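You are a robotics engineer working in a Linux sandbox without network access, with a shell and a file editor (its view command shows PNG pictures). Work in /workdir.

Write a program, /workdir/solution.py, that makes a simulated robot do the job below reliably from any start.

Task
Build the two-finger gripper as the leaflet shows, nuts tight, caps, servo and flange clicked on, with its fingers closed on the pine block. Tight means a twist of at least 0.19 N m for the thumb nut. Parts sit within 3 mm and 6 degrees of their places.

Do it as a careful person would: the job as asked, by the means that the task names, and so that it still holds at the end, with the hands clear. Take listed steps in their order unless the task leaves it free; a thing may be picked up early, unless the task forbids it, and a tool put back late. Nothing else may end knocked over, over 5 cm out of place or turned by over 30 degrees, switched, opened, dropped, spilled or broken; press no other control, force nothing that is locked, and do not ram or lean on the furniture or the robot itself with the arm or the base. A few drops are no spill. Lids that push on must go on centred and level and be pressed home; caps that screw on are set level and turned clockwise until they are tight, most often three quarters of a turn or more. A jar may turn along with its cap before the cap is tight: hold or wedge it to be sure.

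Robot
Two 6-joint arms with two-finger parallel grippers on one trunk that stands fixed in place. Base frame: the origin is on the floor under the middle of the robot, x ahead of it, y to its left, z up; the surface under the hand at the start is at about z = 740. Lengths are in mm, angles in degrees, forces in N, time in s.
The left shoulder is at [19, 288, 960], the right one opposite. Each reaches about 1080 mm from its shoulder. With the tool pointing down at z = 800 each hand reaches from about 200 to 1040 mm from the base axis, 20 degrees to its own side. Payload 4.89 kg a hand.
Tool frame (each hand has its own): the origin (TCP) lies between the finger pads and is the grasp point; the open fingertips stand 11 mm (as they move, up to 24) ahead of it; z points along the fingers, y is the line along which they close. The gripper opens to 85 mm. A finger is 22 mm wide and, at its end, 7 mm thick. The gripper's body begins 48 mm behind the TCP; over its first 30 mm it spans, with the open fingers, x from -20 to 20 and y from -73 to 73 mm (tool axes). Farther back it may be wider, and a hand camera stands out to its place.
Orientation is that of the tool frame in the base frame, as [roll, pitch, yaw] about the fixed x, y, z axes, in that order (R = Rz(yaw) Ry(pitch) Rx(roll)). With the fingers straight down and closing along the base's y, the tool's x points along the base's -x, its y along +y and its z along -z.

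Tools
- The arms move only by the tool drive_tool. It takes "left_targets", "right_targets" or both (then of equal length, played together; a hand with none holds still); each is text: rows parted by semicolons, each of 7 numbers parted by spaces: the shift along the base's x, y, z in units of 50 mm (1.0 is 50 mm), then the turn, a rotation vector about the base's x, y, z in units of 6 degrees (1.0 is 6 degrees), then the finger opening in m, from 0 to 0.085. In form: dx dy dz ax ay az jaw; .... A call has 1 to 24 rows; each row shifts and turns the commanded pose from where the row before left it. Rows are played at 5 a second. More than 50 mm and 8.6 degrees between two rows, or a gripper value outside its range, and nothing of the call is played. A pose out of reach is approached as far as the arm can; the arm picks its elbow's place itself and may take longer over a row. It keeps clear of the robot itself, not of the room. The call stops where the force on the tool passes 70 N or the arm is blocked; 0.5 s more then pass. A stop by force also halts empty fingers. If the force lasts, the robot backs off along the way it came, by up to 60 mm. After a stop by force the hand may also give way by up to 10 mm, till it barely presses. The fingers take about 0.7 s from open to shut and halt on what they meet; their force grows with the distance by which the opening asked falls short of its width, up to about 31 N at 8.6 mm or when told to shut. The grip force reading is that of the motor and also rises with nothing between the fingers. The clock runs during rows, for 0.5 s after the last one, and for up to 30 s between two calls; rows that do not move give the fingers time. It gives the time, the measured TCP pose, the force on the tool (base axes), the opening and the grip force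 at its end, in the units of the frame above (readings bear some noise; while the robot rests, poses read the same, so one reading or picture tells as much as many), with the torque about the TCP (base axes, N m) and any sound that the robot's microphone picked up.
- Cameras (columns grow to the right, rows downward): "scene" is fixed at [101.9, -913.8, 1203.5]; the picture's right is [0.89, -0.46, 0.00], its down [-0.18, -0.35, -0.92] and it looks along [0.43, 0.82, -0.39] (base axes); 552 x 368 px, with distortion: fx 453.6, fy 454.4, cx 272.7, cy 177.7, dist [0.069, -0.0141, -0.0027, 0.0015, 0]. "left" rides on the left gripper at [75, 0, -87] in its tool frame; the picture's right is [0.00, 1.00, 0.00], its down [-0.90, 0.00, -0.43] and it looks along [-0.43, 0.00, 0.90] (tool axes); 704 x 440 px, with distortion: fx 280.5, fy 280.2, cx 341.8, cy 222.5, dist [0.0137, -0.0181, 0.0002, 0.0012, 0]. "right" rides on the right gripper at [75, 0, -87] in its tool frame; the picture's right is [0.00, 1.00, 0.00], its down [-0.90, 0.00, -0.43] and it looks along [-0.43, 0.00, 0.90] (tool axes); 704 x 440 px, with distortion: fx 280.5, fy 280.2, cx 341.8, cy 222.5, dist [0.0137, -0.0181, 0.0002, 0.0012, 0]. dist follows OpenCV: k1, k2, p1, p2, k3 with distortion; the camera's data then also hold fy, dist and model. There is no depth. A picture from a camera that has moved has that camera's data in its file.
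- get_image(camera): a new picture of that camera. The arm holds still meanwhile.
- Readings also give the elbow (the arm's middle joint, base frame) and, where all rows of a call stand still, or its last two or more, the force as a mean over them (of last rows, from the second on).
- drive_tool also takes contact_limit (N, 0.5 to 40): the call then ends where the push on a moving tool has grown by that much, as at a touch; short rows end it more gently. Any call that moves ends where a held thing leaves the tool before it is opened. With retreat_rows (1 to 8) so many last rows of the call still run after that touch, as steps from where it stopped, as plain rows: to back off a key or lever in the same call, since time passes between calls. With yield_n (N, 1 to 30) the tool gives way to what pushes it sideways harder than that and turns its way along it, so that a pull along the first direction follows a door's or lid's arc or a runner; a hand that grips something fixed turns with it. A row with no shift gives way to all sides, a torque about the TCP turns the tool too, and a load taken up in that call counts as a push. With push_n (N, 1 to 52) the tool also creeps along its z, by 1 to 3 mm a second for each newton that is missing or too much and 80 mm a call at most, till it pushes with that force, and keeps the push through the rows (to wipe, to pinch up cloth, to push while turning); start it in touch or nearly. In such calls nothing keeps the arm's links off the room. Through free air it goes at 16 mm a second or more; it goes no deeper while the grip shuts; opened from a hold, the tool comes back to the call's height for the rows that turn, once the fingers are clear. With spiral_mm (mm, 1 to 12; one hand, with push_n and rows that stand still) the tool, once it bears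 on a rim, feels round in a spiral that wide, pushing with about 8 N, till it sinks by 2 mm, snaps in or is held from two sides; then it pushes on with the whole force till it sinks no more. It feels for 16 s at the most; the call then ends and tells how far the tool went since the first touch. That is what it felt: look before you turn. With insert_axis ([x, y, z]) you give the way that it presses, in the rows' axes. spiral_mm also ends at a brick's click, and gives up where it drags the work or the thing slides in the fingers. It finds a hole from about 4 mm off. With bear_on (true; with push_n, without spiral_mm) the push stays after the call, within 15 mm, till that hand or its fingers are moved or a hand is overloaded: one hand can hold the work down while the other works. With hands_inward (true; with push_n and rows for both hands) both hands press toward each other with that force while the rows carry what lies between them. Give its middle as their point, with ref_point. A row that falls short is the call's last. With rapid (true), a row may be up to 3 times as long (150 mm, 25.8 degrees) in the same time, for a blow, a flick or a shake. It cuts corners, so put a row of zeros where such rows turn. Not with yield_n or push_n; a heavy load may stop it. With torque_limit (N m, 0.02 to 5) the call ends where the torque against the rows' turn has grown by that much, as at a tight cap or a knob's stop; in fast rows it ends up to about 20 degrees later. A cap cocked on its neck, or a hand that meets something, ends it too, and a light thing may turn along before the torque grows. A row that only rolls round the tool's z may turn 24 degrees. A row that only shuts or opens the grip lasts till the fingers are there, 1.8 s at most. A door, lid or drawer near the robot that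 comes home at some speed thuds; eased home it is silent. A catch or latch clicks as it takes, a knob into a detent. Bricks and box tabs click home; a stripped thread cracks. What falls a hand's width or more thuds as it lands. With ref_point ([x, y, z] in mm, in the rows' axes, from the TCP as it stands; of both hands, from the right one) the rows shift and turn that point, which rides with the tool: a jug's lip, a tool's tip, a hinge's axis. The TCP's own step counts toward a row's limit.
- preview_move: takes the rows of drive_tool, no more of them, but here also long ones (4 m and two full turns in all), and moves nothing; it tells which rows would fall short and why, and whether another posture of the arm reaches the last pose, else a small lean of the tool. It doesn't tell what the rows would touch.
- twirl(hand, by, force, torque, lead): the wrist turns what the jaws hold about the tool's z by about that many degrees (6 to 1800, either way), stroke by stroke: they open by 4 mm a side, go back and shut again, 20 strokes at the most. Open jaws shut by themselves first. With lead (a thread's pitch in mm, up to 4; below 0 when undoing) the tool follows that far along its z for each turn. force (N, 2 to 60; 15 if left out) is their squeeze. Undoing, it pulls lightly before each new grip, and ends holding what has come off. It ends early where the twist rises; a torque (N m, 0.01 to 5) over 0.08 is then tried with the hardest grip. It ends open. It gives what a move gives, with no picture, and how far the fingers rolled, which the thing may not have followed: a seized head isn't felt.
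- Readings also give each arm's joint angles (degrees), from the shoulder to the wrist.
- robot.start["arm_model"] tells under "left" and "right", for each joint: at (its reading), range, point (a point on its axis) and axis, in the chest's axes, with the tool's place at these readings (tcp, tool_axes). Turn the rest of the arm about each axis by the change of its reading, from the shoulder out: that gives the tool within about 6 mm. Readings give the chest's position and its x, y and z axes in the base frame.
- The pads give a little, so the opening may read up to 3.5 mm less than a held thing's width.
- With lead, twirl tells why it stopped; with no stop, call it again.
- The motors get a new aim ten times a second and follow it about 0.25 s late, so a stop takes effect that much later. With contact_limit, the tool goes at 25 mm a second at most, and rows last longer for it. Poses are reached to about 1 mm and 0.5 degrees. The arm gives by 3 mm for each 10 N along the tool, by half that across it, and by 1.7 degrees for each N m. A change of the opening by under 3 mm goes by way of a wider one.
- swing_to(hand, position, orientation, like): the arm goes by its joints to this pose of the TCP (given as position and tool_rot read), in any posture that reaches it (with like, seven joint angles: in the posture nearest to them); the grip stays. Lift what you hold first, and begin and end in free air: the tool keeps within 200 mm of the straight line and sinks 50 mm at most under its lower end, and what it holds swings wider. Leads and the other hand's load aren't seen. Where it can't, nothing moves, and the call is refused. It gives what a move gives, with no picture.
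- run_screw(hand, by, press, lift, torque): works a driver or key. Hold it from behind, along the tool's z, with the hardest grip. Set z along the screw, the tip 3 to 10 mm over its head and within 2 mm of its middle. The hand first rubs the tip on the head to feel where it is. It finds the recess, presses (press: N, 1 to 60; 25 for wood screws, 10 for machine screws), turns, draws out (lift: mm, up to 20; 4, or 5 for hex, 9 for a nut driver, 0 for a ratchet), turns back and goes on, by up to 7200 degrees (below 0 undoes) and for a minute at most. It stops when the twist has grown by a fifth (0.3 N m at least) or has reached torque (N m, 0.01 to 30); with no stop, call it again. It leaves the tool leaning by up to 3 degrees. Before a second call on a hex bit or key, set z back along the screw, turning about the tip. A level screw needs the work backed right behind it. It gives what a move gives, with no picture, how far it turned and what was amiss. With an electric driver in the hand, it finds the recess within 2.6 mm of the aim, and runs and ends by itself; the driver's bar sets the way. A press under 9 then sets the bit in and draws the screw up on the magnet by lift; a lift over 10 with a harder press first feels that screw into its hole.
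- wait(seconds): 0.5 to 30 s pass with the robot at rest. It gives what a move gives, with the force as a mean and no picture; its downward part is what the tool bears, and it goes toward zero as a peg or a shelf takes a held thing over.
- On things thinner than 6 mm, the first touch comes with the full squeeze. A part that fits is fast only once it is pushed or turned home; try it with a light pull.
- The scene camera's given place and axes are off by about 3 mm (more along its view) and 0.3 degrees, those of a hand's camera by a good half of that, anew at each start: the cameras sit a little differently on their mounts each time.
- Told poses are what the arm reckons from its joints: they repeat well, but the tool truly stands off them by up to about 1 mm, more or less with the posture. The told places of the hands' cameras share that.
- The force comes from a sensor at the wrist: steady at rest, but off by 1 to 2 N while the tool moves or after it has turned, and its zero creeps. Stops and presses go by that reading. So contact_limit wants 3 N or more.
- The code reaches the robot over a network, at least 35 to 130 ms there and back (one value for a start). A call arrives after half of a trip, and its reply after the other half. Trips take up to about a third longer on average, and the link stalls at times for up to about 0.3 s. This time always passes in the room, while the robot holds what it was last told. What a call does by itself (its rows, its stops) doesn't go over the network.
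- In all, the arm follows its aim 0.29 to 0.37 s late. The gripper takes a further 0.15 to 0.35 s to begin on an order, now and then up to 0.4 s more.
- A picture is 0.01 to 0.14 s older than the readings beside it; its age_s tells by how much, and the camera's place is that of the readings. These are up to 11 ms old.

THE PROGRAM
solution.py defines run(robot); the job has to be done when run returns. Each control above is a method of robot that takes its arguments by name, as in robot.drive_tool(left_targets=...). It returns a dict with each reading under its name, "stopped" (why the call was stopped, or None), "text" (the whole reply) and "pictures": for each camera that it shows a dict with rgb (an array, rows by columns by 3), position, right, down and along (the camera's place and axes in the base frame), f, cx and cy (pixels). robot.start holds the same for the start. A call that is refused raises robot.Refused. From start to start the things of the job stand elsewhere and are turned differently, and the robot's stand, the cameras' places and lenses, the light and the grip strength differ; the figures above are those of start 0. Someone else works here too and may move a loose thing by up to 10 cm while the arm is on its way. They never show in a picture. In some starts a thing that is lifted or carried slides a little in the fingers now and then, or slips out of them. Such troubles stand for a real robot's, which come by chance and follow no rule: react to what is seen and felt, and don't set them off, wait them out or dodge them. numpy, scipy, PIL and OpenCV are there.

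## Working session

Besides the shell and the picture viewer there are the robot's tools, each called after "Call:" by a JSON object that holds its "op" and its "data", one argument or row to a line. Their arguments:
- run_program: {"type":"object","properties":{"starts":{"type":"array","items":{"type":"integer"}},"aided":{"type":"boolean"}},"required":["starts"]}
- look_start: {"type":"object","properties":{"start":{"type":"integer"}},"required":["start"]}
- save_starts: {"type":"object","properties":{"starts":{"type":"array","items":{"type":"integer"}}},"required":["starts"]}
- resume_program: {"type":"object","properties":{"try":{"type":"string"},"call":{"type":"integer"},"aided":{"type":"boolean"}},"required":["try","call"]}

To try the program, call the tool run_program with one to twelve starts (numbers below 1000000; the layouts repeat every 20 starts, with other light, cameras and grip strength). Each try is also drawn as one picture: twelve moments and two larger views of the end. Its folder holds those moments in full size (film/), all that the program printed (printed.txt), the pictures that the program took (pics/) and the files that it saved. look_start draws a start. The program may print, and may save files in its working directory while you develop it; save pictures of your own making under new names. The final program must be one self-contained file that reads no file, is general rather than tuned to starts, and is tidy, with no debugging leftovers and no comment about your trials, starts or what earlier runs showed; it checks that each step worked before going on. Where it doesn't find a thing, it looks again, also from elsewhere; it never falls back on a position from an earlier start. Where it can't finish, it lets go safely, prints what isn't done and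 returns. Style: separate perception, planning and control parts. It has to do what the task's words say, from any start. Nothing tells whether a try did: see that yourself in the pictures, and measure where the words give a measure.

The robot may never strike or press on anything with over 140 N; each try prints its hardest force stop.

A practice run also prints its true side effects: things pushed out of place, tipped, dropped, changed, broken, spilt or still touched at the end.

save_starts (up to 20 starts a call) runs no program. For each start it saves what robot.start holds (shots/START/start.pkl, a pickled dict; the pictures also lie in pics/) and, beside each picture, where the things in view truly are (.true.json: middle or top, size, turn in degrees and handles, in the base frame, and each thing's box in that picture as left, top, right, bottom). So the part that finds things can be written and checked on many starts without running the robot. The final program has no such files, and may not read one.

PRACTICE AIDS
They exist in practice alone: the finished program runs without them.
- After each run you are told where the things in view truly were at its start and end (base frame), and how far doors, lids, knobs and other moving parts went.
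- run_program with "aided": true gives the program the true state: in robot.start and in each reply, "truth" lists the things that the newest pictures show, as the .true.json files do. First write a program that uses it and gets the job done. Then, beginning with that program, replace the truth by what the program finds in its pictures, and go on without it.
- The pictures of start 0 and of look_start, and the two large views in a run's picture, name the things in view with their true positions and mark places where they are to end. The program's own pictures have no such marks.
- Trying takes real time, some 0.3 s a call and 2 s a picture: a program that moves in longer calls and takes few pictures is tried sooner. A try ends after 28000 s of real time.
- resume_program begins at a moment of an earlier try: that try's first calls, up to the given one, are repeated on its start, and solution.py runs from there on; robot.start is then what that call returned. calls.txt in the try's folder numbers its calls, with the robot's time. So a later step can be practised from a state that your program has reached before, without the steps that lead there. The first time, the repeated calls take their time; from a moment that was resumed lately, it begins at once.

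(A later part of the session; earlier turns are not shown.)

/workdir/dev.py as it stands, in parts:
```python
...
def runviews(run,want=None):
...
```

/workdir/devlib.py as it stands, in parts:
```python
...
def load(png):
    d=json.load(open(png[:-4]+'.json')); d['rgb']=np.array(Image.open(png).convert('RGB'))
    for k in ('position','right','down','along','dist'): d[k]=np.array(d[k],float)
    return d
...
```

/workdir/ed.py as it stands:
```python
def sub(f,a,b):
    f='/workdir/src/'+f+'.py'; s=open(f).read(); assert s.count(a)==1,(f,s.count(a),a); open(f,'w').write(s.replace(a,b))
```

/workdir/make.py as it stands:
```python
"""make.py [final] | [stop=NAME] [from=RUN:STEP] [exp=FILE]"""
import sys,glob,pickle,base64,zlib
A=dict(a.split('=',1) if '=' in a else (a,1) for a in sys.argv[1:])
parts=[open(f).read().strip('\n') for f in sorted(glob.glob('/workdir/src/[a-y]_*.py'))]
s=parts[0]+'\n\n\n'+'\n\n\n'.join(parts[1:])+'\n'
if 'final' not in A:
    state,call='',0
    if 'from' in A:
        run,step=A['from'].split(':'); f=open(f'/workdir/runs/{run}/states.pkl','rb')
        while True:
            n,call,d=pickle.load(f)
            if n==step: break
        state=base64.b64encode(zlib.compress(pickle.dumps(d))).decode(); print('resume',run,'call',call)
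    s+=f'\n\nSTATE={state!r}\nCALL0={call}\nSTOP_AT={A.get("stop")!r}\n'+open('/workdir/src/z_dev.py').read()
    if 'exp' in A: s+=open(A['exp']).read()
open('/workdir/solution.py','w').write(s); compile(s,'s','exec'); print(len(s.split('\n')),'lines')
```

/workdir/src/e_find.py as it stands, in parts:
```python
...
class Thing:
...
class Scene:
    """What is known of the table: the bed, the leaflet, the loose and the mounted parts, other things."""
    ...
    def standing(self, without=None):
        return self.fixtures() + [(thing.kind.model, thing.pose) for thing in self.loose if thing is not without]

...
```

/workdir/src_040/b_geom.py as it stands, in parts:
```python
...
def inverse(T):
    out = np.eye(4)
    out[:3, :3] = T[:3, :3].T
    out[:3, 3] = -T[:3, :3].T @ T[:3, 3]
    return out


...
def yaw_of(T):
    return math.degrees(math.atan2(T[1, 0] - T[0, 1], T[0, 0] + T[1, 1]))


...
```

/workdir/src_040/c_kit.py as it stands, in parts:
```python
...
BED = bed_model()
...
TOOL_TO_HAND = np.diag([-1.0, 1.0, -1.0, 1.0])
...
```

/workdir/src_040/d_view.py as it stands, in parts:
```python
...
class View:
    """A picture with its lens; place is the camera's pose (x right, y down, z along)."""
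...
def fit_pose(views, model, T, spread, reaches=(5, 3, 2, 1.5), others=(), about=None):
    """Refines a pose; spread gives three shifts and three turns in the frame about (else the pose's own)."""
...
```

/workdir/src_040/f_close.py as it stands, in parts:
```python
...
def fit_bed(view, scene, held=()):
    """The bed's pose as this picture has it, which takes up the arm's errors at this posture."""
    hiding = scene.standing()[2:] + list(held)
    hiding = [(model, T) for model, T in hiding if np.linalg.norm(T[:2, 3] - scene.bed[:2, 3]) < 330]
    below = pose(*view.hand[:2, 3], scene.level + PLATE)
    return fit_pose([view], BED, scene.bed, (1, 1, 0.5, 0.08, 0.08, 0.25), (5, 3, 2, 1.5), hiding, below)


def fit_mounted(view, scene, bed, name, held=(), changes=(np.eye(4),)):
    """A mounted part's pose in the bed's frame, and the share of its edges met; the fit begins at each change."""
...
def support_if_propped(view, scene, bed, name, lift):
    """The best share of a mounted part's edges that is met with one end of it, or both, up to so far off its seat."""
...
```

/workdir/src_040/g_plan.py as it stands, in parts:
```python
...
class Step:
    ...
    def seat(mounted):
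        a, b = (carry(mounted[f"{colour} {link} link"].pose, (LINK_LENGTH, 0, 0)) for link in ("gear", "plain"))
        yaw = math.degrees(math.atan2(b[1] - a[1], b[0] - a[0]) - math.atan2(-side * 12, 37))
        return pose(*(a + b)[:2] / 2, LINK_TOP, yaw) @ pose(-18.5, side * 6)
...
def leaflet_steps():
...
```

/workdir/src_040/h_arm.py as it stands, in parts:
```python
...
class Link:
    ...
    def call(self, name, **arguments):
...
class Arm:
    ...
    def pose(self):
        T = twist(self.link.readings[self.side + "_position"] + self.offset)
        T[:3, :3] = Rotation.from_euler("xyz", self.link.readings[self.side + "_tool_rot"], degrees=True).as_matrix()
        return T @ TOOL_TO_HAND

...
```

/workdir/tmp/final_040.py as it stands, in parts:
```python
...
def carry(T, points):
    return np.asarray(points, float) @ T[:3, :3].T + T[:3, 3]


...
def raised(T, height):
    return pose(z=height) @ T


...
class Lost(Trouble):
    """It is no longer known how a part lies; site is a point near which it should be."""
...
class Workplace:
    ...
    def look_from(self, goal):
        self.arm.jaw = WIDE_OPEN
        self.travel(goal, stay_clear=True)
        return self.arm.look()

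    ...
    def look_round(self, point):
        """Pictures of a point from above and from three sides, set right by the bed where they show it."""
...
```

View /workdir/tmp/a.png

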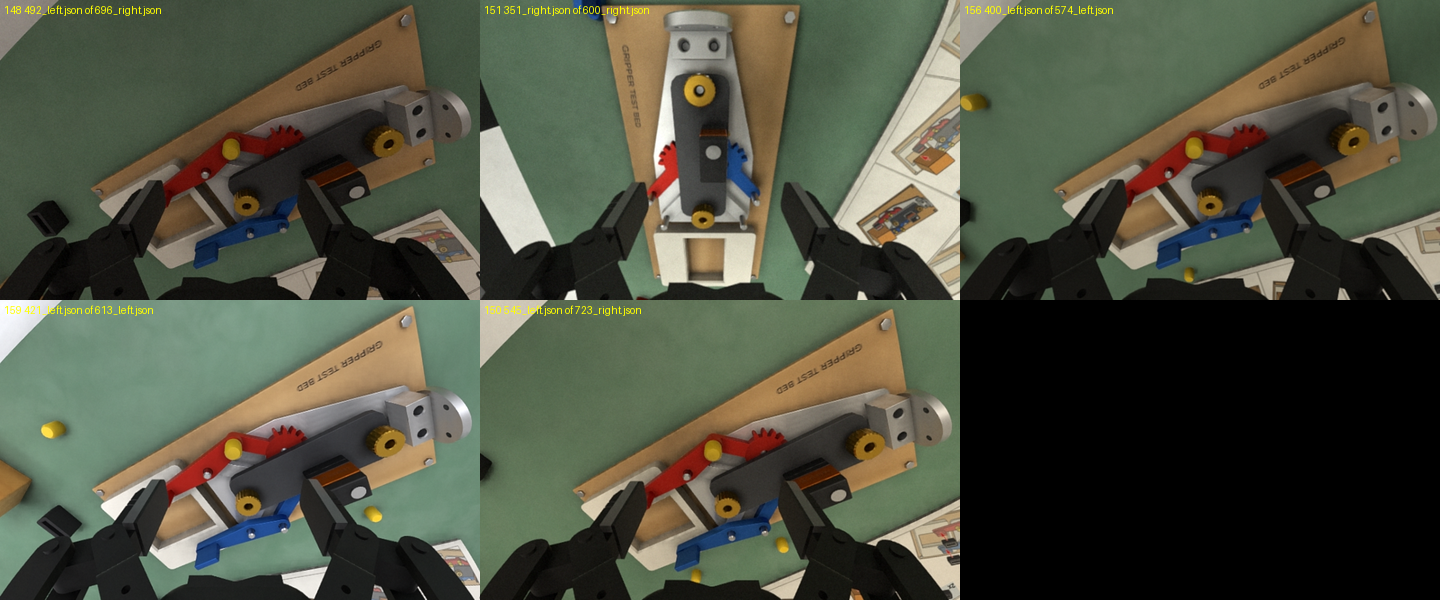

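```bash
cd /workdir && python - <<'EOF'
import glob,json,re,numpy as np,cv2
from PIL import Image,ImageDraw
fs=[f for f in sorted(glob.glob('runs/040_start152/pics/*.png')) if 128<=int(f.split('/')[-1][:3])<=345]
print([f.split('/')[-1][:-4] for f in fs])
def sheet(fs,name,w=352,n=4):
    tiles=[]
    for f in fs:
        im=Image.open(f).convert('RGB').resize((w,w*440//704),Image.LANCZOS)
        ImageDraw.Draw(im).text((4,4),f.split('_start')[1][:3]+' '+f.split('/')[-1][:-4],fill=(255,255,0)); tiles.append(np.array(im))
    while len(tiles)%n: tiles.append(tiles[0]*0)
    Image.fromarray(np.vstack([np.hstack(tiles[k:k+n]) for k in range(0,len(tiles),n)])).save(name)
hunts=['142_left', '164_right', '180_right', '192_left', '203_right', '216_left', '225_left', '262_right', '285_right', '294_right', '309_right', '323_left', '335_left']
names=[f.split('/')[-1][:-4] for f in fs]
skip={names.index(h)+k for h in hunts for k in (0,2,3)}
keep=[f for i,f in enumerate(fs) if i not in skip]
print(len(keep)); sheet(keep[:24],'tmp/a.png'); sheet(keep[24:],'tmp/b.png')
EOF
```

```text
['131_left', '137_left', '142_left', '144_left', '147_left', '149_left', '152_left', '154_left', '156_left', '158_left', '162_right', '164_right', '166_right', '168_right', '171_right', '173_right', '176_right', '178_right', '180_right', '185_left', '187_left', '189_left', '192_left', '196_right', '198_right', '201_right', '203_right', '209_left', '211_left', '213_left', '216_left', '218_left', '220_left', '222_left', '225_left', '227_left', '229_left', '231_left', '234_left', '236_left', '241_right', '246_right', '251_right', '258_right', '262_right', '267_left', '269_left', '271_left', '274_left', '276_left', '278_left', '280_left', '283_right', '285_right', '287_right', '289_right', '292_right', '294_right',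 '296_right', '298_right', '301_right', '303_right', '305_right', '307_right', '309_right', '315_left', '318_left', '320_left', '323_left', '327_right', '329_right', '331_right', '335_left', '337_left', '339_left', '341_left', '343_left']
38
```

View /workdir/tmp/a.png

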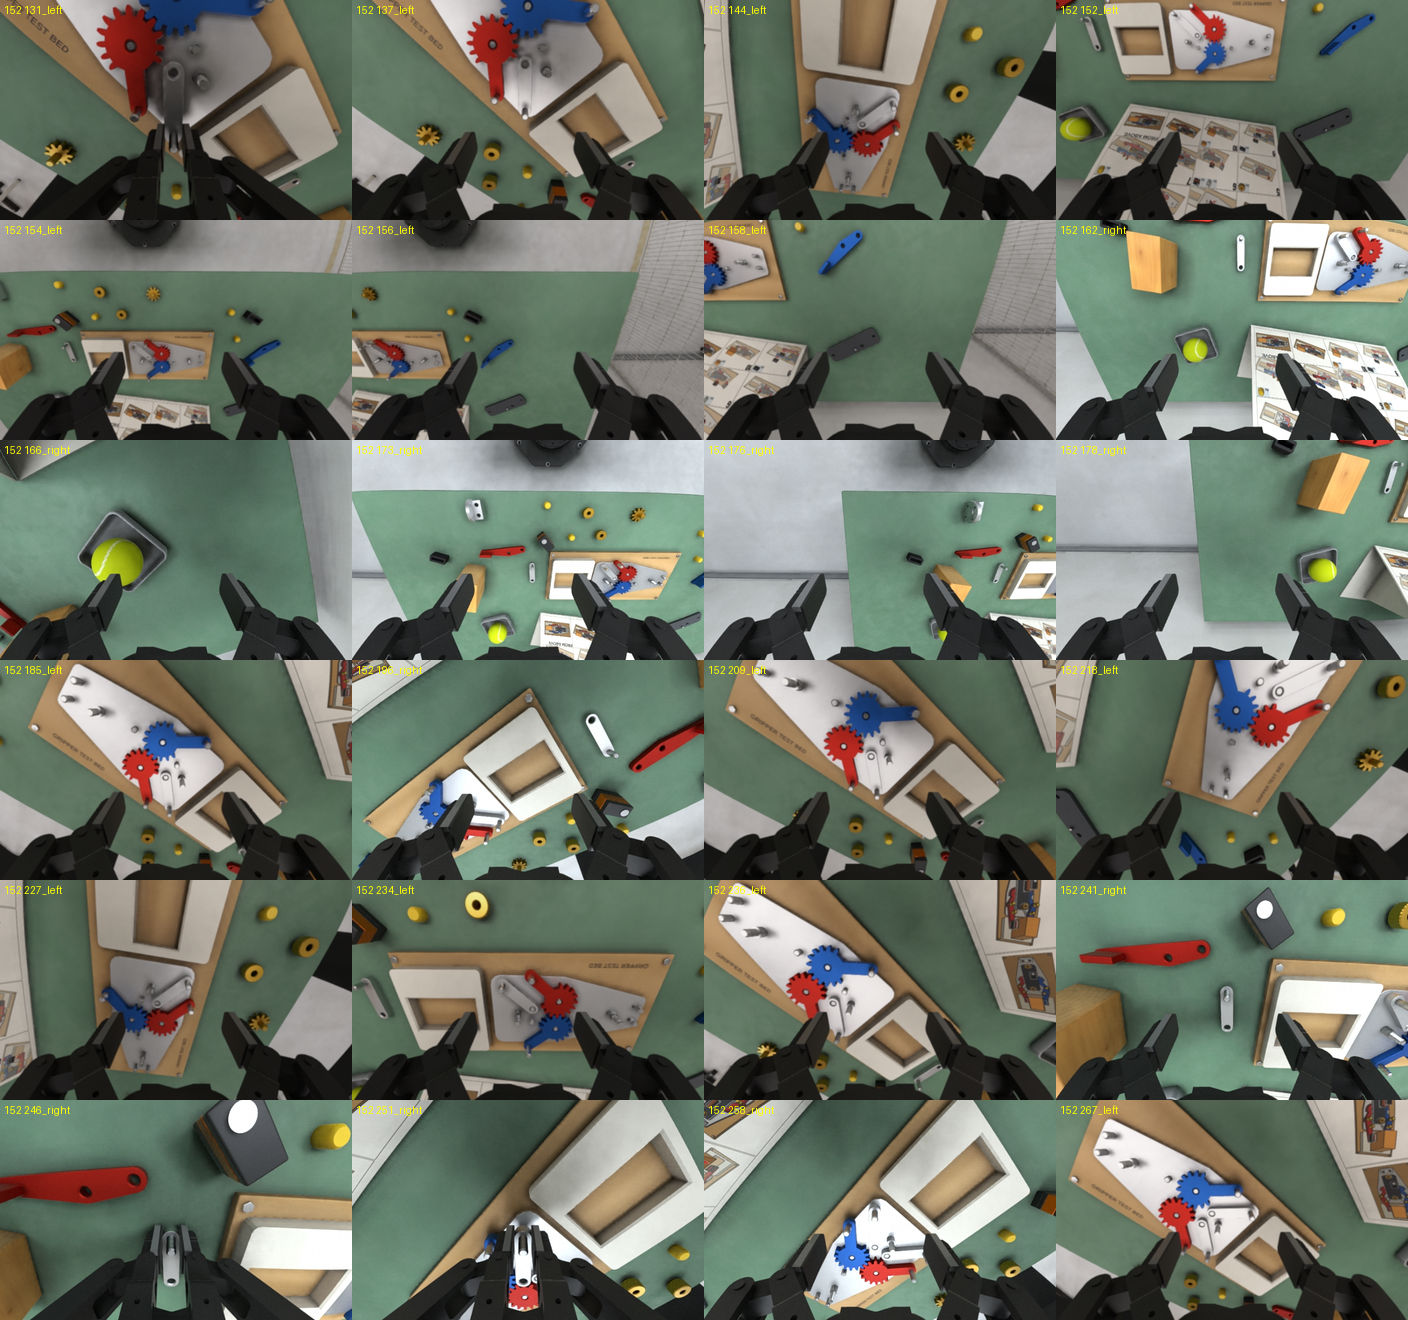

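View /workdir/tmp/b.png

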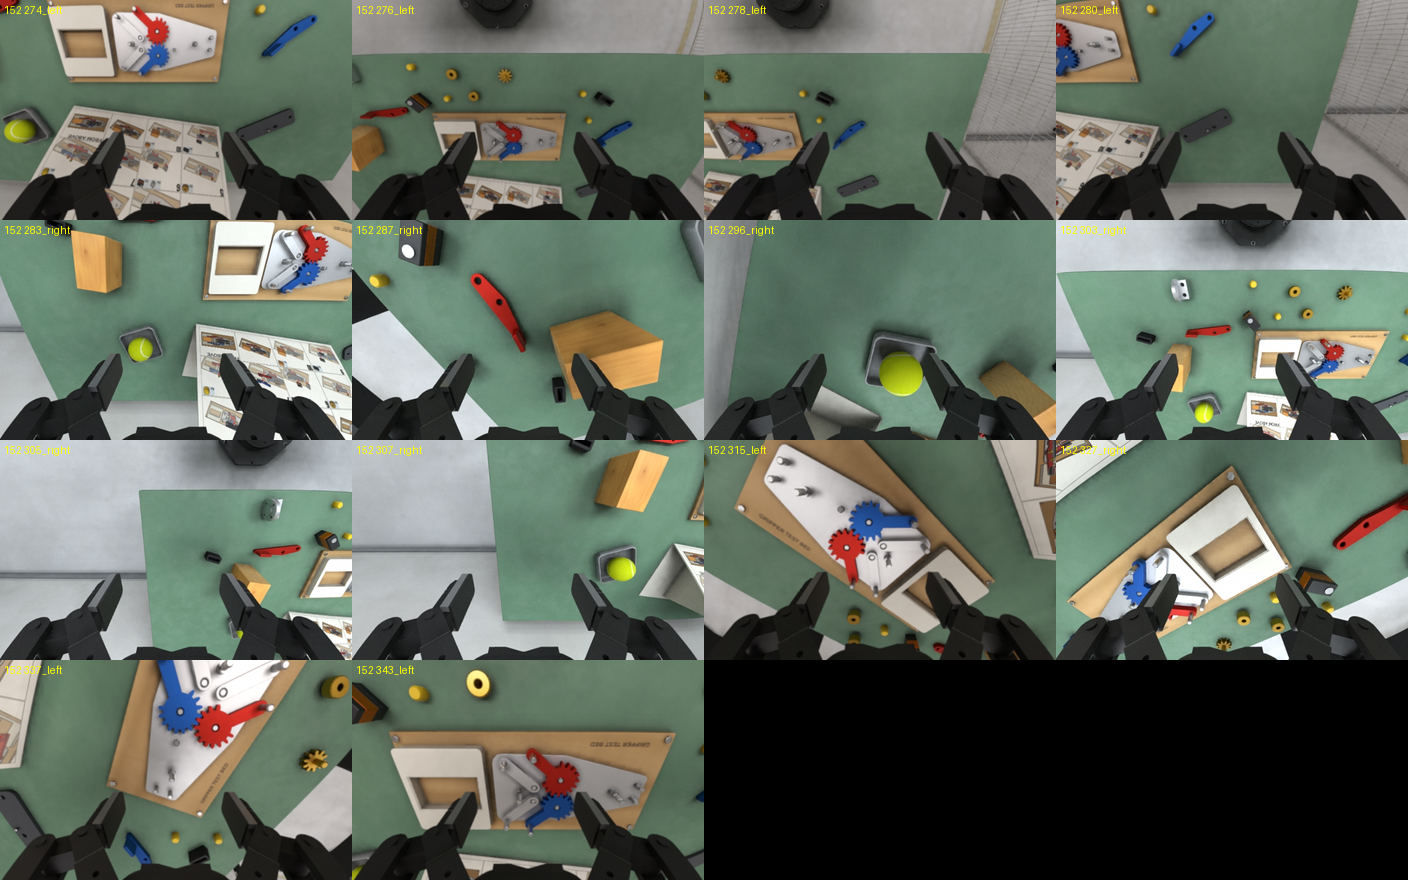

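```bash
cd /workdir && export OMP_NUM_THREADS=1 && cat > t47.py <<'EOF'
from dev import *
import multiprocessing as mp
steps={s.name:s for s in leaflet_steps()}
def one(run):
    V=runviews(run,lambda p:p['caller'][1]=='confirm' and steps[p['step']].finish=='drop'); out=[]
    tr=open(f'runs/{run}/trace.txt').read().split('\n')
    for k,v in enumerate(V):
        if v is None: continue
        S=v.scene; name=v.meta['step']; step=steps[name]
        bed=fit_bed(v,S)[0]
        S.mounted[name].pose,sup=fit_mounted(v,S,bed,name)
        prop=support_if_propped(v,S,bed,name,step.lead_in)
        i=next(i for i,l in enumerate(tr) if f'LOOK {k} ' in l)
        out.append((run,k,name,sup,prop,any('TROUBLE' in l and 'sit right' in l for l in tr[i:i+5])))
    return out
runs=[r.split('/')[-1] for r in sorted(glob.glob('runs/03*_start*')+glob.glob('runs/02[6-9]*_start*')) if glob.glob(r+'/views.pkl')]
print(len(runs))
with mp.Pool(2) as P: R=sum(P.map(one,runs),[])
pickle.dump(R,open('tmp/confirms.pkl','wb'))
for name in steps:
    A=sorted([r for r in R if r[2]==name],key=lambda r:r[3])
    if A:
        print(name,len(A),'median %.2f prop %.2f'%tuple(np.median([r[3:5] for r in A],0)))
        print('   ',[(r[0][:3]+r[0][9:],r[1],round(r[3],2),round(r[4],2),'X' if r[5] else '') for r in A[:6]])
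        B=sorted(A,key=lambda r:r[3]-r[4]); print('   d',[(r[0][:3]+r[0][9:],r[1],round(r[3],2),round(r[4],2),'X' if r[5] else '') for r in B[:4]])
EOF
time python t47.py 2>&1 | sed 's/np.float64//g'
```

```text
82
red gear link 76 median 0.77 prop 0.65
    [('02864', 19, (0.53), (0.49), ''), ('039139', 19, (0.6), (0.53), ''), ('039138', 20, (0.61), (0.54), ''), ('037131', 19, (0.63), (0.52), ''), ('03496', 19, (0.64), (0.55), ''), ('02716', 19, (0.64), (0.56), '')]
   d [('02864', 19, (0.53), (0.49), ''), ('039138', 20, (0.61), (0.54), ''), ('02874', 25, (0.64), (0.57), ''), ('03488', 19, (0.71), (0.64), '')]
blue gear link 76 median 0.80 prop 0.69
    [('03489', 30, (0.64), (0.56), ''), ('02866', 23, (0.65), (0.56), ''), ('037132', 23, (0.66), (0.56), ''), ('036117', 23, (0.67), (0.57), ''), ('039139', 30, (0.68), (0.59), ''), ('039147', 23, (0.69), (0.6), '')]
   d [('03489', 30, (0.64), (0.56), ''), ('037135', 29, (0.75), (0.67), ''), ('039137', 23, (0.78), (0.69), ''), ('039139', 30, (0.68), (0.59), '')]
red plain link 76 median 0.65 prop 0.58
    [('03489', 34, (0.47), (0.43), ''), ('039139', 34, (0.48), (0.43), ''), ('037133', 27, (0.48), (0.5), ''), ('037130', 27, (0.52), (0.53), ''), ('03083', 27, (0.53), (0.47), ''), ('03076', 27, (0.53), (0.49), '')]
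   d [('037133', 27, (0.48), (0.5), ''), ('037130', 27, (0.52), (0.53), ''), ('03496', 27, (0.66), (0.66), ''), ('039136', 27, (0.6), (0.57), '')]
blue plain link 76 median 0.68 prop 0.60
    [('039143', 45, (0.47), (0.5), ''), ('037131', 43, (0.51), (0.44), ''), ('039139', 38, (0.54), (0.49), ''), ('03076', 31, (0.59), (0.49), ''), ('037132', 31, (0.59), (0.54), ''), ('036114', 51, (0.6), (0.53), '')]
   d [('039143', 45, (0.47), (0.5), ''), ('0271', 31, (0.63), (0.59), ''), ('03494', 37, (0.73), (0.69), ''), ('039139', 38, (0.54), (0.49), '')]
drive pinion 76 median 0.73 prop 0.61
    [('039139', 42, (0.56), (0.48), ''), ('039138', 36, (0.57), (0.52), ''), ('03489', 42, (0.6), (0.56), ''), ('039143', 49, (0.63), (0.53), ''), ('037131', 47, (0.63), (0.57), ''), ('036117', 41, (0.64), (0.56), '')]
   d [('037132', 35, (0.65), (0.61), ''), ('03489', 42, (0.6), (0.56), ''), ('039138', 36, (0.57), (0.52), ''), ('037131', 47, (0.63), (0.57), '')]
gear cover 77 median 0.80 prop 0.56
    [('037124', 39, (0.12), (0.18), 'X'), ('03489', 46, (0.66), (0.49), ''), ('02866', 39, (0.68), (0.46), ''), ('039139', 46, (0.68), (0.51), ''), ('037132', 55, (0.69), (0.48), ''), ('037131', 51, (0.7), (0.51), '')]
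   d [('037124', 39, (0.12), (0.18), 'X'), ('03489', 46, (0.66), (0.49), ''), ('039139', 46, (0.68), (0.51), ''), ('037133', 39, (0.72), (0.53), '')]
red finger 75 median 0.82 prop 0.60
    [('02862', 65, (0.51), (0.66), ''), ('039139', 74, (0.68), (0.47), ''), ('02864', 59, (0.69), (0.45), ''), ('039138', 68, (0.71), (0.6), ''), ('037131', 73, (0.72), (0.51), ''), ('037129', 61, (0.73), (0.61), '')]
   d [('02862', 65, (0.51), (0.66), ''), ('03489', 68, (0.85), (0.75), ''), ('03498', 67, (0.81), (0.7), ''), ('03084', 61, (0.82), (0.71), '')]
blue finger 75 median 0.80 prop 0.60
    [('02862', 69, (0.5), (0.69), ''), ('036117', 105, (0.69), (0.59), ''), ('02866', 63, (0.7), (0.53), ''), ('03083', 79, (0.7), (0.6), ''), ('03489', 82, (0.71), (0.53), ''), ('039139', 80, (0.71), (0.53), '')]
   d [('02862', 69, (0.5), (0.69), ''), ('03497', 101, (0.76), (0.69), ''), ('03077', 73, (0.74), (0.67), ''), ('036123', 95, (0.79), (0.72), '')]
red pad 76 median 0.83 prop 0.58
    [('02862', 151, (0.48), (0.36), ''), ('03489', 102, (0.71), (0.55), ''), ('02864', 96, (0.72), (0.47), ''), ('037131', 99, (0.73), (0.62), ''), ('037132', 119, (0.74), (0.55), ''), ('039139', 100, (0.76), (0.57), '')]
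   d [('037131', 99, (0.73), (0.62), ''), ('02862', 151, (0.48), (0.36), ''), ('03489', 102, (0.71), (0.55), ''), ('02872', 123, (0.79), (0.63), '')]
blue pad 75 median 0.82 prop 0.58
    [('039139', 104, (0.69), (0.56), ''), ('03083', 103, (0.69), (0.28), ''), ('036117', 140, (0.72), (0.55), ''), ('0271', 170, (0.73), (0.27), ''), ('03496', 92, (0.74), (0.51), ''), ('037130', 102, (0.74), (0.56), '')]
   d [('039139', 104, (0.69), (0.56), ''), ('036117', 140, (0.72), (0.55), ''), ('037124', 125, (0.76), (0.59), ''), ('02872', 127, (0.82), (0.65), '')]
pine block 76 median 0.72 prop 0.45
    [('02864', 104, (0.6), (0.48), ''), ('039139', 109, (0.62), (0.41), ''), ('039138', 103, (0.66), (0.41), ''), ('03496', 96, (0.66), (0.41), ''), ('02716', 172, (0.66), (0.44), ''), ('03077', 109, (0.67), (0.42), '')]
   d [('02864', 104, (0.6), (0.48), ''), ('02962', 61, (0.69), (0.53), ''), ('02862', 159, (0.68), (0.49), ''), ('039139', 109, (0.62), (0.41), '')]
real	1m3.591s
user	1m57.153s
sys	0m2.534s
```

```bash
cd /workdir && python - <<'EOF'
from PIL import Image
import numpy as np
Image.fromarray(np.hstack([np.array(Image.open(f'runs/040_start152/pics/{n}.png').convert('RGB')) for n in ('137_left','258_right')])).save('tmp/a.png')
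EOF
sed -n 95,254p src/b_geom.py
```

```text
    closed = np.vstack([ring, ring[:1]])
    run = np.append(0, np.cumsum(np.linalg.norm(np.diff(closed, axis=0), axis=1)))
    at = np.arange(0, run[-1], spacing)
    return np.column_stack([np.interp(at, run, closed[:, k]) for k in (0, 1)])


def fill(canvas, polygon, value):
    cv2.fillPoly(canvas, [np.round(polygon * 16).astype(np.int32)], int(value), shift=4)


class Solid:
    """An outline drawn up from z0 to z1, with bevelled top edge, holes, and sockets in its underside.

    weight, foot and rims tell how far its edges, its lowest edge and its holes' rims are trusted.
    """

    def __init__(self, outline, z0, z1, paint=None, holes=(), sockets=(), bevel=0.0, frame=None,
                 weight=1.0, foot=0.5, rims=0.3):
        self.outline, self.z0, self.z1, self.paint = outline, z0, z1, paint
        self.holes, self.sockets, self.bevel = holes, sockets, bevel
        self.upright = frame is None
        self.frame = np.eye(4) if frame is None else frame
        self.back = inverse(self.frame)
        self.weight, self.foot, self.rims = weight, foot, rims
        self.low = np.append(outline.min(0), z0 + 0.3)
        self.high = np.append(outline.max(0), z1 - max(bevel, 0.3))
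        self.cell = max(0.15, float(np.ptp(outline, axis=0).max()) / 600)
        self.convex = len(cv2.convexHull(outline.astype(np.float32))) > 0.9 * len(outline)
        mask = np.zeros(np.ceil((self.high - self.low)[1::-1] / self.cell).astype(int) + 5, np.uint8)
        for ring, value in [(outline, 1)] + [(hole, 0) for hole in holes]:
            fill(mask, (ring - self.low[:2]) / self.cell + 2, value)
        self.mask = cv2.distanceTransform(mask, cv2.DIST_L2, 3) > 1.2 + 0.3 / self.cell

    def at_height(self, ring, z):
        return carry(self.frame, np.column_stack([ring, np.full(len(ring), z)]))

    def edges(self, spacing):
        """Rows of point, tangent, both face normals, weight as outline and weight as crease."""
        up, rows = UP, []

        def add(points, tangent, n1, n2, outline, crease):
            rest = np.concatenate([tangent, n1, n2, [outline, crease]])
            rows.append(np.hstack([points, np.tile(rest, (len(points), 1))]))

        def steps(length):
            n = max(1, int(length / spacing + 0.37))
            return ((np.arange(n) + 0.5) / n)[:, None]

        rings = [(self.outline, self.bevel, self.weight, True)]
        rings += [(hole[::-1], 0.0, self.rims, False) for hole in self.holes]
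        for ring, bevel, weight, outer in rings:
            a = np.column_stack([ring, np.zeros(len(ring))])
            d = np.roll(a, -1, 0) - a
            length = np.linalg.norm(d, axis=1)
            t = d / length[:, None]
            n = np.cross(t, up)
            height = self.z1 - bevel - self.z0
            for k in range(len(a)):
                line = a[k] + steps(length[k]) * d[k]
                if bevel:
                    slope = (n[k] + up) / math.sqrt(2)
                    add(line - bevel * n[k] + self.z1 * up, t[k], up, slope, weight, 0.4 * weight)
                    add(line + (self.z1 - bevel) * up, t[k], slope, n[k], weight, 0)
                else:
                    add(line + self.z1 * up, t[k], up, n[k], weight, 0.7 * weight)
                if outer:
                    add(line + self.z0 * up, t[k], n[k], -up, weight * self.foot, 0)
                    add(a[k] + (self.z0 + steps(height) * height) * up, up, n[k - 1], n[k], weight, 0)
        for ring in (*self.holes, *self.sockets):
            a = np.insert(subdivided(ring, spacing), 2, self.z0, axis=1)
            for start, end in zip(a, np.roll(a, -1, 0)):
                add((start + end)[None] / 2, unit(end - start), -up, -up, self.rims, 2 * self.rims)
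        rows = np.vstack(rows)
        rows[:, :3] = carry(self.frame, rows[:, :3])
        for k in (3, 6, 9):
            rows[:, k:k + 3] = rows[:, k:k + 3] @ self.frame[:3, :3].T
        return rows[rows[:, 12] > 0]

    def covers(self, xy):
        at = np.round((xy - self.low[:2]) / self.cell + 2).astype(int)
        rows, columns = self.mask.shape
        return self.mask[np.clip(at[..., 1], 0, rows - 1), np.clip(at[..., 0], 0, columns - 1)]

    def hides(self, points, eye):
        p = carry(self.back, points)
        d = carry(self.back, eye) - p
        d[np.abs(d) < 1e-6] = 1e-6
        ta, tb = (self.low - p) / d, (self.high - p) / d
        near = np.maximum(np.minimum(ta, tb).max(1), 0)
        far = np.minimum(np.maximum(ta, tb).min(1), 1)
        hit = near < far
        if hit.any():
            t = near[hit, None] + (far - near)[hit, None] * np.linspace(0.02, 0.98, 12)
            hit[hit] = self.covers(p[hit, None, :2] + t[..., None] * d[hit, None, :2]).any(1)
        return hit

    def skin(self, spacing):
        """Points all over the faces that a hand coming from above can meet."""
        rim = np.vstack([subdivided(ring, spacing) for ring in [self.outline, *self.holes]])
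        if not self.upright:
            layers = np.linspace(self.z0, self.z1, 2 + int((self.z1 - self.z0) / spacing))
            return np.vstack([self.at_height(rim, z) for z in layers])
        grid = np.mgrid[self.low[0]:self.high[0]:2 * spacing, self.low[1]:self.high[1]:2 * spacing].reshape(2, -1).T
        return self.at_height(np.vstack([rim, grid[self.covers(grid)]]), self.z1)


class Model:
    """A rigid thing made of solids, listed from the bottom up."""

    def __init__(self, solids, spacing=1.2):
        self.solids = solids
        self.paints = list(dict.fromkeys(solid.paint for solid in solids if solid.paint != MIRROR))
        rows = np.vstack([solid.edges(spacing) for solid in solids])
        self.points, self.tangents, self.n1, self.n2 = (rows[:, k:k + 3] for k in (0, 3, 6, 9))
        self.as_outline, self.as_crease = rows[:, 12], rows[:, 13]
        self.skin = np.vstack([solid.skin(2 * spacing) for solid in solids])
        self.corners = np.vstack([s.at_height(s.outline, z) for s in solids for z in (s.z0, s.z1)])
        self.low, self.high = self.corners.min(0), self.corners.max(0)
        self.middle = (self.low + self.high) / 2
        self.radius = float(np.linalg.norm(self.corners[:, :2] - self.middle[:2], axis=1).max())
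        self.bores = np.array([(*hole.mean(0), 0) for solid in solids for hole in solid.holes] or [(0, 0, 0)])

    def hides(self, points, eye):
        hidden = np.zeros(len(points), bool)
        for solid in self.solids:
            hidden |= solid.hides(points, eye)
        return hidden

    def holds(self, points):
        """Which points lie inside the model."""
        inside = np.zeros(len(points), bool)
        for solid in self.solids:
            q = carry(solid.back, points)
            inside |= solid.covers(q[:, :2]) & (q[:, 2] > solid.z0) & (q[:, 2] < solid.z1)
        return inside

    def seen_from(self, eye):
        """Indices and weights of the edge samples that show from a point of the model's frame."""
        sight = eye - self.points
        a, b = (self.n1 * sight).sum(1) > 0, (self.n2 * sight).sum(1) > 0
        weight = np.where(a != b, self.as_outline, self.as_crease * a)
        index = np.flatnonzero(weight > 0)
        index = index[~self.hides(self.points[index], eye)]
        return index, weight[index]

    def draw(self, canvas, to_pixels, paint=None):
        """Paints the model as seen from above: flat in one paint, or in its own with holes open."""
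        for solid in self.solids:
            heights = np.linspace(solid.z0, solid.z1, 2 if solid.convex else 4)
            layers = [to_pixels(solid.at_height(solid.outline, z)) for z in heights]
            top = layers[-1]
            if solid.convex:
                layers = [cv2.convexHull(np.vstack(layers).astype(np.float32))[:, 0]]
            for layer in layers:
                fill(canvas, layer, paint or (MIRROR if solid.paint == METAL else solid.paint))
            if paint is None and solid.upright:
                fill(canvas, top, solid.paint)
                for hole in solid.holes if solid.paint != DARK else ():
                    fill(canvas, to_pixels(solid.at_height(hole, solid.z1)), HOLE)
        return canvas
```

View /workdir/tmp/a.png

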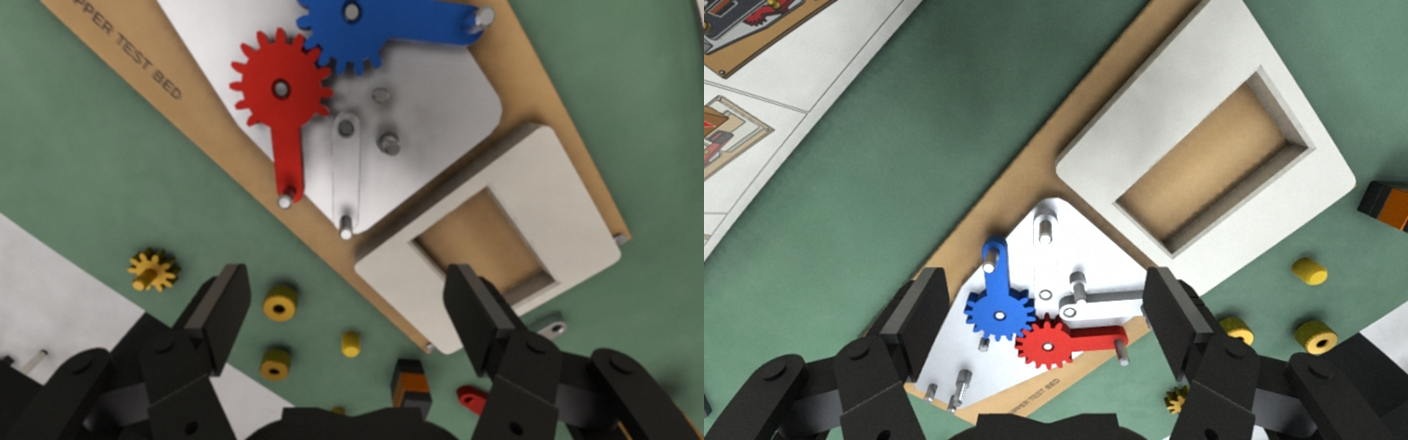

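```bash
cd /workdir && export OMP_NUM_THREADS=1 && grep -n "def look" -A14 src/h_arm.py && grep -n "mount" src/h_arm.py && cat > t48.py <<'EOF'
from dev import *
steps={s.name:s for s in leaflet_steps()}
MOUNT=None
def picview(run,name):
    c=json.load(open(f'runs/{run}/pics/{name}.json')); c['rgb']=np.array(Image.open(f'runs/{run}/pics/{name}.png').convert('RGB'))
    T=np.eye(4); u,_,vt=np.linalg.svd(np.column_stack([c['right'],c['down'],c['along']])); T[:3,:3]=u@vt; T[:3,3]=c['position']
    M=np.eye(4); a=math.radians(25.55); M[:3,:3]=np.column_stack([(0,1,0),(-math.cos(a),0,-math.sin(a)),(-math.sin(a),0,math.cos(a))]); M[:3,3]=(75,0,-87)
    return View(c,T,T@inverse(M)@TOOL_TO_HAND,85.)
def scene_with(names,bed):
    S=Scene.__new__(Scene); S.level=bed[2,3]; S.loose=[]; S.mounted={}; S.bed=bed; S.leaflet=pose(3000,0,0)
    for n in names: S.mounted[n]=Thing(steps[n].kind,steps[n].seat(S.mounted))
    return S
def test(run,pics,names,bed):
    for p in pics:
        v=picview(run,p); S=scene_with(names,bed)
        b,s=fit_pose([v],BED,bed,(3,3,3,.4,.4,.5),(7,5,3,2,1.5),S.standing()[2:])
        v.place=bed@inverse(b)@v.place; v.hand=bed@inverse(b)@v.hand
        b,s=fit_bed(v,S); n=names[-1]
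        S.mounted[n].pose,sup=fit_mounted(v,S,b,n)
        print(f'  {p:10} bed {s:.2f} {n} yaw {yaw_of(S.mounted[n].pose):.1f} sup {sup:.2f} prop {support_if_propped(v,S,b,n,10):.2f}')
if __name__=='__main__':
    bed=pose(595,139.7,739.3,-90); N=list(steps)
    print('red seated'); test('040_start152',['137_left','142_left','144_left','147_left','149_left'],N[:3],bed)
    print('blue absent'); test('040_start152',['142_left','144_left','147_left','149_left','185_left','187_left','189_left'],N[:4],bed)
    print('blue seated'); test('040_start152',['258_right','262_right','267_left','269_left','271_left'],N[:4],bed)
EOF
python t48.py
```

```text
103:    def look(self):
104-        picture = self.link.call("get_image", camera=self.side)["pictures"][self.side]
105-        wrist = twist(self.pose[:3, 3])
106-        wrist[:3, :3] = camera_axes(picture)
107-        view = View(picture, wrist @ self.mount, self.pose, self.opening)
108-        if self.tint is not None:
109-            view.sort_paints(self.tint)
110-        return view
111-
112-    def _rows(self, chain):
113-        rows = [[*(b[:3, 3] - a[:3, 3]) / 50, *turn_of(b @ inverse(a)) / 6, self.jaw / 1000]
114-                for a, b in zip(chain, chain[1:])]
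115-        return {self.side + "_targets": "; ".join(" ".join(f"{value:.5f}" for value in row) for row in rows)}
116-
117-    def can_pass(self, poses):
77:        self.mount = twist(camera_axes(picture).T @ (picture["position"] - self.pose[:3, 3]))
107:        view = View(picture, wrist @ self.mount, self.pose, self.opening)
red seated
  137_left   bed 0.80 red plain link yaw -42.6 sup 0.41 prop 0.40
  142_left   bed 0.76 red plain link yaw -42.2 sup 0.53 prop 0.50
  144_left   bed 0.75 red plain link yaw -42.4 sup 0.62 prop 0.53
  147_left   bed 0.72 red plain link yaw -42.6 sup 0.61 prop 0.56
  149_left   bed 0.83 red plain link yaw -42.2 sup 0.44 prop 0.43
blue absent
  142_left   bed 0.76 blue plain link yaw 41.4 sup 0.07 prop 0.12
  144_left   bed 0.75 blue plain link yaw 41.3 sup 0.10 prop 0.14
  147_left   bed 0.72 blue plain link yaw 42.9 sup 0.07 prop 0.12
  149_left   bed 0.83 blue plain link yaw 45.6 sup 0.12 prop 0.14
  185_left   bed 0.81 blue plain link yaw 46.6 sup 0.14 prop 0.16
  187_left   bed 0.74 blue plain link yaw 41.0 sup 0.07 prop 0.06
  189_left   bed 0.78 blue plain link yaw 43.7 sup 0.08 prop 0.13
blue seated
  258_right  bed 0.84 blue plain link yaw 42.2 sup 0.38 prop 0.34
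  262_right  bed 0.87 blue plain link yaw 42.0 sup 0.66 prop 0.66
  267_left   bed 0.77 blue plain link yaw 41.8 sup 0.61 prop 0.56
  269_left   bed 0.77 blue plain link yaw 42.3 sup 0.59 prop 0.56
  271_left   bed 0.82 blue plain link yaw 42.0 sup 0.55 prop 0.48
```

```bash
cd /workdir && python - <<'EOF'
import glob,re,collections
D=collections.defaultdict(list)
for f in sorted(glob.glob('runs/03*_start*/trace.txt')):
    run=f.split('/')[1]; step=None; L=open(f).read().split('\n'); last=''
    for i,l in enumerate(L):
        if l.startswith('STEP'): step=re.sub(r' call.*','',l[5:])
        if 'LOOK' in l: last=l
        kind=step and re.sub(r'^(rear |front )?(red |blue )?','',step)
        if l.startswith(' followed'):
            D['follow '+kind].append((float(l.split()[-1]),run[:3]+'/'+run[9:],last.split()[2],'X' if 'TROUBLE' in L[i+1] else ''))
        if l.startswith(' held') and "['take'" in last:
            D['take '+kind].append((float(l.split()[-1]),run[:3]+'/'+run[9:],last.split()[2],''))
        if l.startswith(' mounted') and 'line_up' in last:
            D['rest '+kind].append((float(l.split()[-1]),run[:3]+'/'+run[9:],last.split()[2],''))
for k in sorted(D):
    A=sorted(D[k]); print(f'{k:22}',len(A),'med',A[len(A)//2][0],' '.join(f'{a[0]:.2f}{a[3]}({a[1]}:{a[2]})' for a in A[:6]))
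EOF
```

```text
Traceback (most recent call last):
  File "<stdin>", line 12, in <module>
TypeError: can only concatenate str (not "NoneType") to str
```

```bash
cd /workdir && python - <<'EOF'
import glob,re,collections
D=collections.defaultdict(list)
for f in sorted(glob.glob('runs/03*_start*/trace.txt')):
    run=f.split('/')[1]; step='?'; L=open(f).read().split('\n'); last=''
    for i,l in enumerate(L):
        if l.startswith('STEP'): step=re.sub(r' call.*','',l[5:])
        if 'LOOK' in l: last=l
        kind=re.sub(r'^(rear |front )?(red |blue )?','',step)
        if l.startswith(' followed'):
            D['follow '+kind].append((float(l.split()[-1]),run[:3]+'/'+run[9:],last.split()[2],'X' if 'TROUBLE' in L[i+1] else ''))
        if l.startswith(' held') and "['take'" in last:
            D['take '+kind].append((float(l.split()[-1]),run[:3]+'/'+run[9:],last.split()[2],''))
        if l.startswith(' mounted') and 'line_up' in last:
            D['rest '+kind].append((float(l.split()[-1]),run[:3]+'/'+run[9:],last.split()[2],''))
for k in sorted(D):
    A=sorted(D[k]); print(f'{k:22}',len(A),'med',A[len(A)//2][0],' '.join(f'{a[0]:.2f}{a[3]}({a[1]}:{a[2]})' for a in A[:6]))
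EOF
```

```text
follow ?               28 med 0.74 0.68(032/85:11) 0.68(032/85:8) 0.70(031/85:17) 0.70(031/85:19) 0.70(032/85:9) 0.71(032/85:10)
follow cap             232 med 0.73 0.56(036/116:74) 0.58(034/89:85) 0.59(034/98:80) 0.59(037/132:94) 0.59(039/139:83) 0.60(030/79:83)
follow drive pinion    61 med 0.71 0.45X(037/126:41) 0.60(039/138:35) 0.61(037/131:46) 0.61(037/132:34) 0.61(039/139:41) 0.61(039/143:48)
follow finger          116 med 0.86 0.46(036/117:104) 0.51(037/129:60) 0.54(037/124:80) 0.58(030/77:66) 0.59(037/126:76) 0.59(039/138:67)
follow flange          60 med 0.62 0.23X(039/147:50) 0.49(037/131:62) 0.53(030/76:50) 0.53(030/80:56) 0.53(034/98:50) 0.54(034/96:50)
follow gear cover      84 med 0.79 0.37(037/124:38) 0.70(034/97:72) 0.71(034/89:45) 0.73(036/117:62) 0.73(037/131:50) 0.73(037/132:54)
follow gear link       121 med 0.77 0.61(039/139:18) 0.63(039/138:19) 0.64(037/129:18) 0.65(034/96:18) 0.66(030/77:18) 0.68(036/116:18)
follow pad             123 med 0.71 0.58(039/139:103) 0.60(037/129:86) 0.61(034/96:91) 0.61(036/116:90) 0.62(034/89:101) 0.63(039/139:99)
follow pine block      99 med 0.71 0.12X(036/116:94) 0.12X(036/118:138) 0.19X(034/98:100) 0.20X(034/97:128) 0.27X(030/76:111) 0.60(037/131:107)
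follow plain link      120 med 0.66 0.39(039/143:44) 0.46(037/129:30) 0.47(039/139:37) 0.48(034/89:33) 0.48(037/131:42) 0.49(034/88:30)
follow servo           58 med 0.65 0.59(034/98:54) 0.60(036/118:68) 0.60(036/121:54) 0.60(037/133:55) 0.61(030/86:62) 0.61(039/137:60)
follow thumb nut       118 med 0.75 0.62(039/139:53) 0.63(030/83:48) 0.63(034/89:49) 0.64(036/117:66) 0.64(037/131:58) 0.65(030/83:52)
rest ?                 28 med 0.74 0.28(032/85:8) 0.43(031/85:17) 0.64(031/85:19) 0.69(031/85:13) 0.71(032/85:10) 0.72(031/85:10)
rest cap               232 med 0.72 0.32(034/98:76) 0.32(036/117:108) 0.35(039/141:70) 0.37(037/128:78) 0.39(036/121:70) 0.46(037/128:82)
rest drive pinion      60 med 0.77 0.64(039/139:41) 0.67(036/117:40) 0.67(039/138:35) 0.68(034/89:41) 0.68(037/131:46) 0.69(039/141:34)
rest finger            232 med 0.6 0.00(030/77:66) 0.00(030/77:72) 0.00(030/78:68) 0.00(030/83:72) 0.00(030/83:78) 0.00(030/84:60)
rest gear link         60 med 0.82 0.00(030/78:22) 0.00(034/98:22) 0.00(036/118:22) 0.00(039/138:23) 0.64(034/89:29) 0.65(037/132:22)
rest pad               123 med 0.8 0.68(039/139:103) 0.70(030/85:88) 0.70(039/138:93) 0.72(030/80:96) 0.72(030/83:102) 0.72(034/96:91)
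take ?                 2 med 0.79 0.74(031/85:1) 0.79(032/85:1)
take cap               241 med 0.72 0.51(034/95:87) 0.56(037/132:101) 0.57(034/89:96) 0.57(034/98:87) 0.59(034/89:88) 0.59(034/94:87)
take drive pinion      64 med 0.74 0.28(037/126:40) 0.62(034/89:40) 0.62(036/117:39) 0.62(039/139:40) 0.63(037/132:33) 0.65(039/147:33)
take finger            131 med 0.85 0.54(039/138:60) 0.60(034/92:60) 0.60(036/117:103) 0.60(037/129:59) 0.61(030/83:77) 0.61(034/98:59)
take flange            71 med 0.61 0.47(030/87:49) 0.51(037/129:49) 0.52(030/83:61) 0.53(036/114:69) 0.54(030/83:55) 0.55(030/77:55)
take gear cover        85 med 0.54 0.12(037/124:37) 0.19(038/124:12) 0.36(036/117:61) 0.41(034/89:44) 0.41(034/91:49) 0.42(037/132:53)
take gear link         137 med 0.77 0.64(039/138:18) 0.65(034/89:21) 0.65(037/129:17) 0.67(034/89:28) 0.67(034/96:17) 0.68(030/80:17)
take pad               134 med 0.71 0.24(036/114:129) 0.44(036/119:95) 0.47(030/76:106) 0.49(030/76:98) 0.49(030/79:98) 0.51(039/139:102)
take pine block        64 med 0.76 0.68(039/139:106) 0.68(039/141:93) 0.69(030/81:107) 0.70(034/98:99) 0.70(036/116:102) 0.70(036/121:93)
take plain link        135 med 0.82 0.53(030/81:37) 0.64(039/143:36) 0.67(037/131:35) 0.67(039/143:43) 0.70(036/117:29) 0.70(036/123:29)
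take servo             60 med 0.67 0.51(037/125:66) 0.55(034/98:53) 0.56(030/87:53) 0.59(034/96:53) 0.59(036/118:67) 0.59(039/142:89)
take thumb nut         124 med 0.78 0.42(036/117:77) 0.67(037/132:61) 0.69(030/80:45) 0.69(034/89:48) 0.70(036/117:65) 0.70(037/132:57)
```

```bash
cd /workdir && python - <<'EOF'
from ed import sub
sub('k_build','''    def confirm(self, step, spin, goal, holds):
        """Looks at the part that the hand has just left at the goal, and counts it as mounted if it sits right."""
        scene, seat = self.scene, step.seat(self.scene.mounted)
        part = scene.mounted[step.name] = Thing(step.kind, seat @ pose(yaw=spin))
        view = self.look_from(raised(goal, 55))
        bed = fit_bed(view, scene)[0]
        part.pose, support = fit_mounted(view, scene, bed, step.name)
        if step.finish == "drop":
            holds = support > max(0.42, support_if_propped(view, scene, bed, step.name, step.lead_in) - 0.06)
        if not holds:
            del scene.mounted[step.name]
            raise Lost(step.kind, carry(scene.bed @ seat, step.kind.model.middle), "doesn't sit right")
''','''    def fit_on_seat(self, step, view):
        """Fits a mounted part to a picture; gives the share of its edges met, and whether it is rather propped up."""
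        scene = self.scene
        bed = fit_bed(view, scene)[0]
        scene.mounted[step.name].pose, support = fit_mounted(view, scene, bed, step.name)
        return support, support_if_propped(view, scene, bed, step.name, step.lead_in) > support + 0.06

    def confirm(self, step, spin, goal, holds):
        """Looks at the part that the hand has just left at the goal, and counts it as mounted if it sits right."""
        scene, seat = self.scene, step.seat(self.scene.mounted)
        site = carry(scene.bed @ seat, step.kind.model.middle)
        scene.mounted[step.name] = Thing(step.kind, seat @ pose(yaw=spin))
        support, propped = self.fit_on_seat(step, self.look_from(raised(goal, 55)))
        if step.finish == "drop":
            if self.SEEN_FAINTLY < support <= self.SEEN_CLEARLY and not propped:
                support, propped = max(self.fit_on_seat(step, view) for view in self.look_round(site)[1:])
            holds = support > self.SEEN_CLEARLY and not propped
        if not holds:
            del scene.mounted[step.name]
            raise Lost(step.kind, site, "doesn't sit right")
''')
sub('k_build','''    SEATED, ENGAGED = 1.5, 4.5
''','''    SEATED, ENGAGED = 1.5, 4.5
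    SEEN_FAINTLY, SEEN_CLEARLY = 0.2, 0.42
''')
EOF
python make.py stop="gear cover"
```

```text
2685 lines
```

Call:
{"op": "run_program", "data": {
  "starts": [152]
}}

```text
start 152: the program ran to its end; ended at 446 s after 226 calls; force stops 0; side effects: none; picture: runs/041_start152/film.png
truly, at the start (base frame, mm): blue gear link middle [555.0, 632.0, 754.0], turned -161.0 degrees; plain link middle [680.0, 330.0, 754.0], turned 108.0 degrees; blue finger middle [579.0, 439.0, 756.0], turned -43.0 degrees; finger pad middle [462.0, 385.0, 752.0], turned -119.0 degrees; red gear link middle [701.0, -181.0, 754.0], turned 101.0 degrees; plain link middle [578.0, -138.0, 754.0], turned -177.0 degrees; red finger middle [505.0, -224.0, 756.0], turned -92.0 degrees; finger pad middle [526.0, -403.0, 752.0], turned 71.0 degrees; drive pinion middle [402.0, 123.0, 752.0], turned 38.0 degrees; gear cover middle [819.0, 452.0, 747.0], turned -62.0 degrees; pine block middle [601.0, -313.0, 786.0], turned -9.0 degrees; pivot cap middle [449.0, 327.0, 748.0], turned 31.0 degrees; pivot cap middle [529.0, 358.0, 748.0], turned 122.0 degrees; thumb nut middle [454.0, 38.0, 749.0], turned 132.0 degrees; pivot cap middle [381.0, -109.0, 748.0], turned 132.0 degrees; pivot cap middle [463.0, -37.0, 748.0], turned 15.0 degrees
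truly, at the end (base frame, mm): blue gear link middle [631.0, 126.0, 770.0], turned -48.0 degrees; plain link middle [626.0, 83.0, 770.0], turned -48.0 degrees; blue finger middle [579.0, 439.0, 756.0], turned -43.0 degrees; finger pad middle [462.0, 385.0, 752.0], turned -119.0 degrees; red gear link middle [559.0, 126.0, 770.0], turned -132.0 degrees; plain link middle [565.0, 83.0, 770.0], turned -132.0 degrees; red finger middle [505.0, -224.0, 756.0], turned -92.0 degrees; finger pad middle [526.0, -403.0, 752.0], turned 71.0 degrees; drive pinion middle [607.0, 177.0, 768.0], turned -172.0 degrees; gear cover middle [819.0, 452.0, 747.0], turned -62.0 degrees; pine block middle [601.0, -313.0, 786.0], turned -9.0 degrees; pivot cap middle [449.0, 327.0, 748.0], turned 31.0 degrees; pivot cap middle [529.0, 358.0, 748.0], turned 122.0 degrees; thumb nut middle [454.0, 38.0, 749.0], turned 132.0 degrees; pivot cap middle [381.0, -109.0, 748.0], turned 132.0 degrees; pivot cap middle [463.0, -37.0, 748.0], turned 15.0 degrees
calls 226 step gear cover real 638
```

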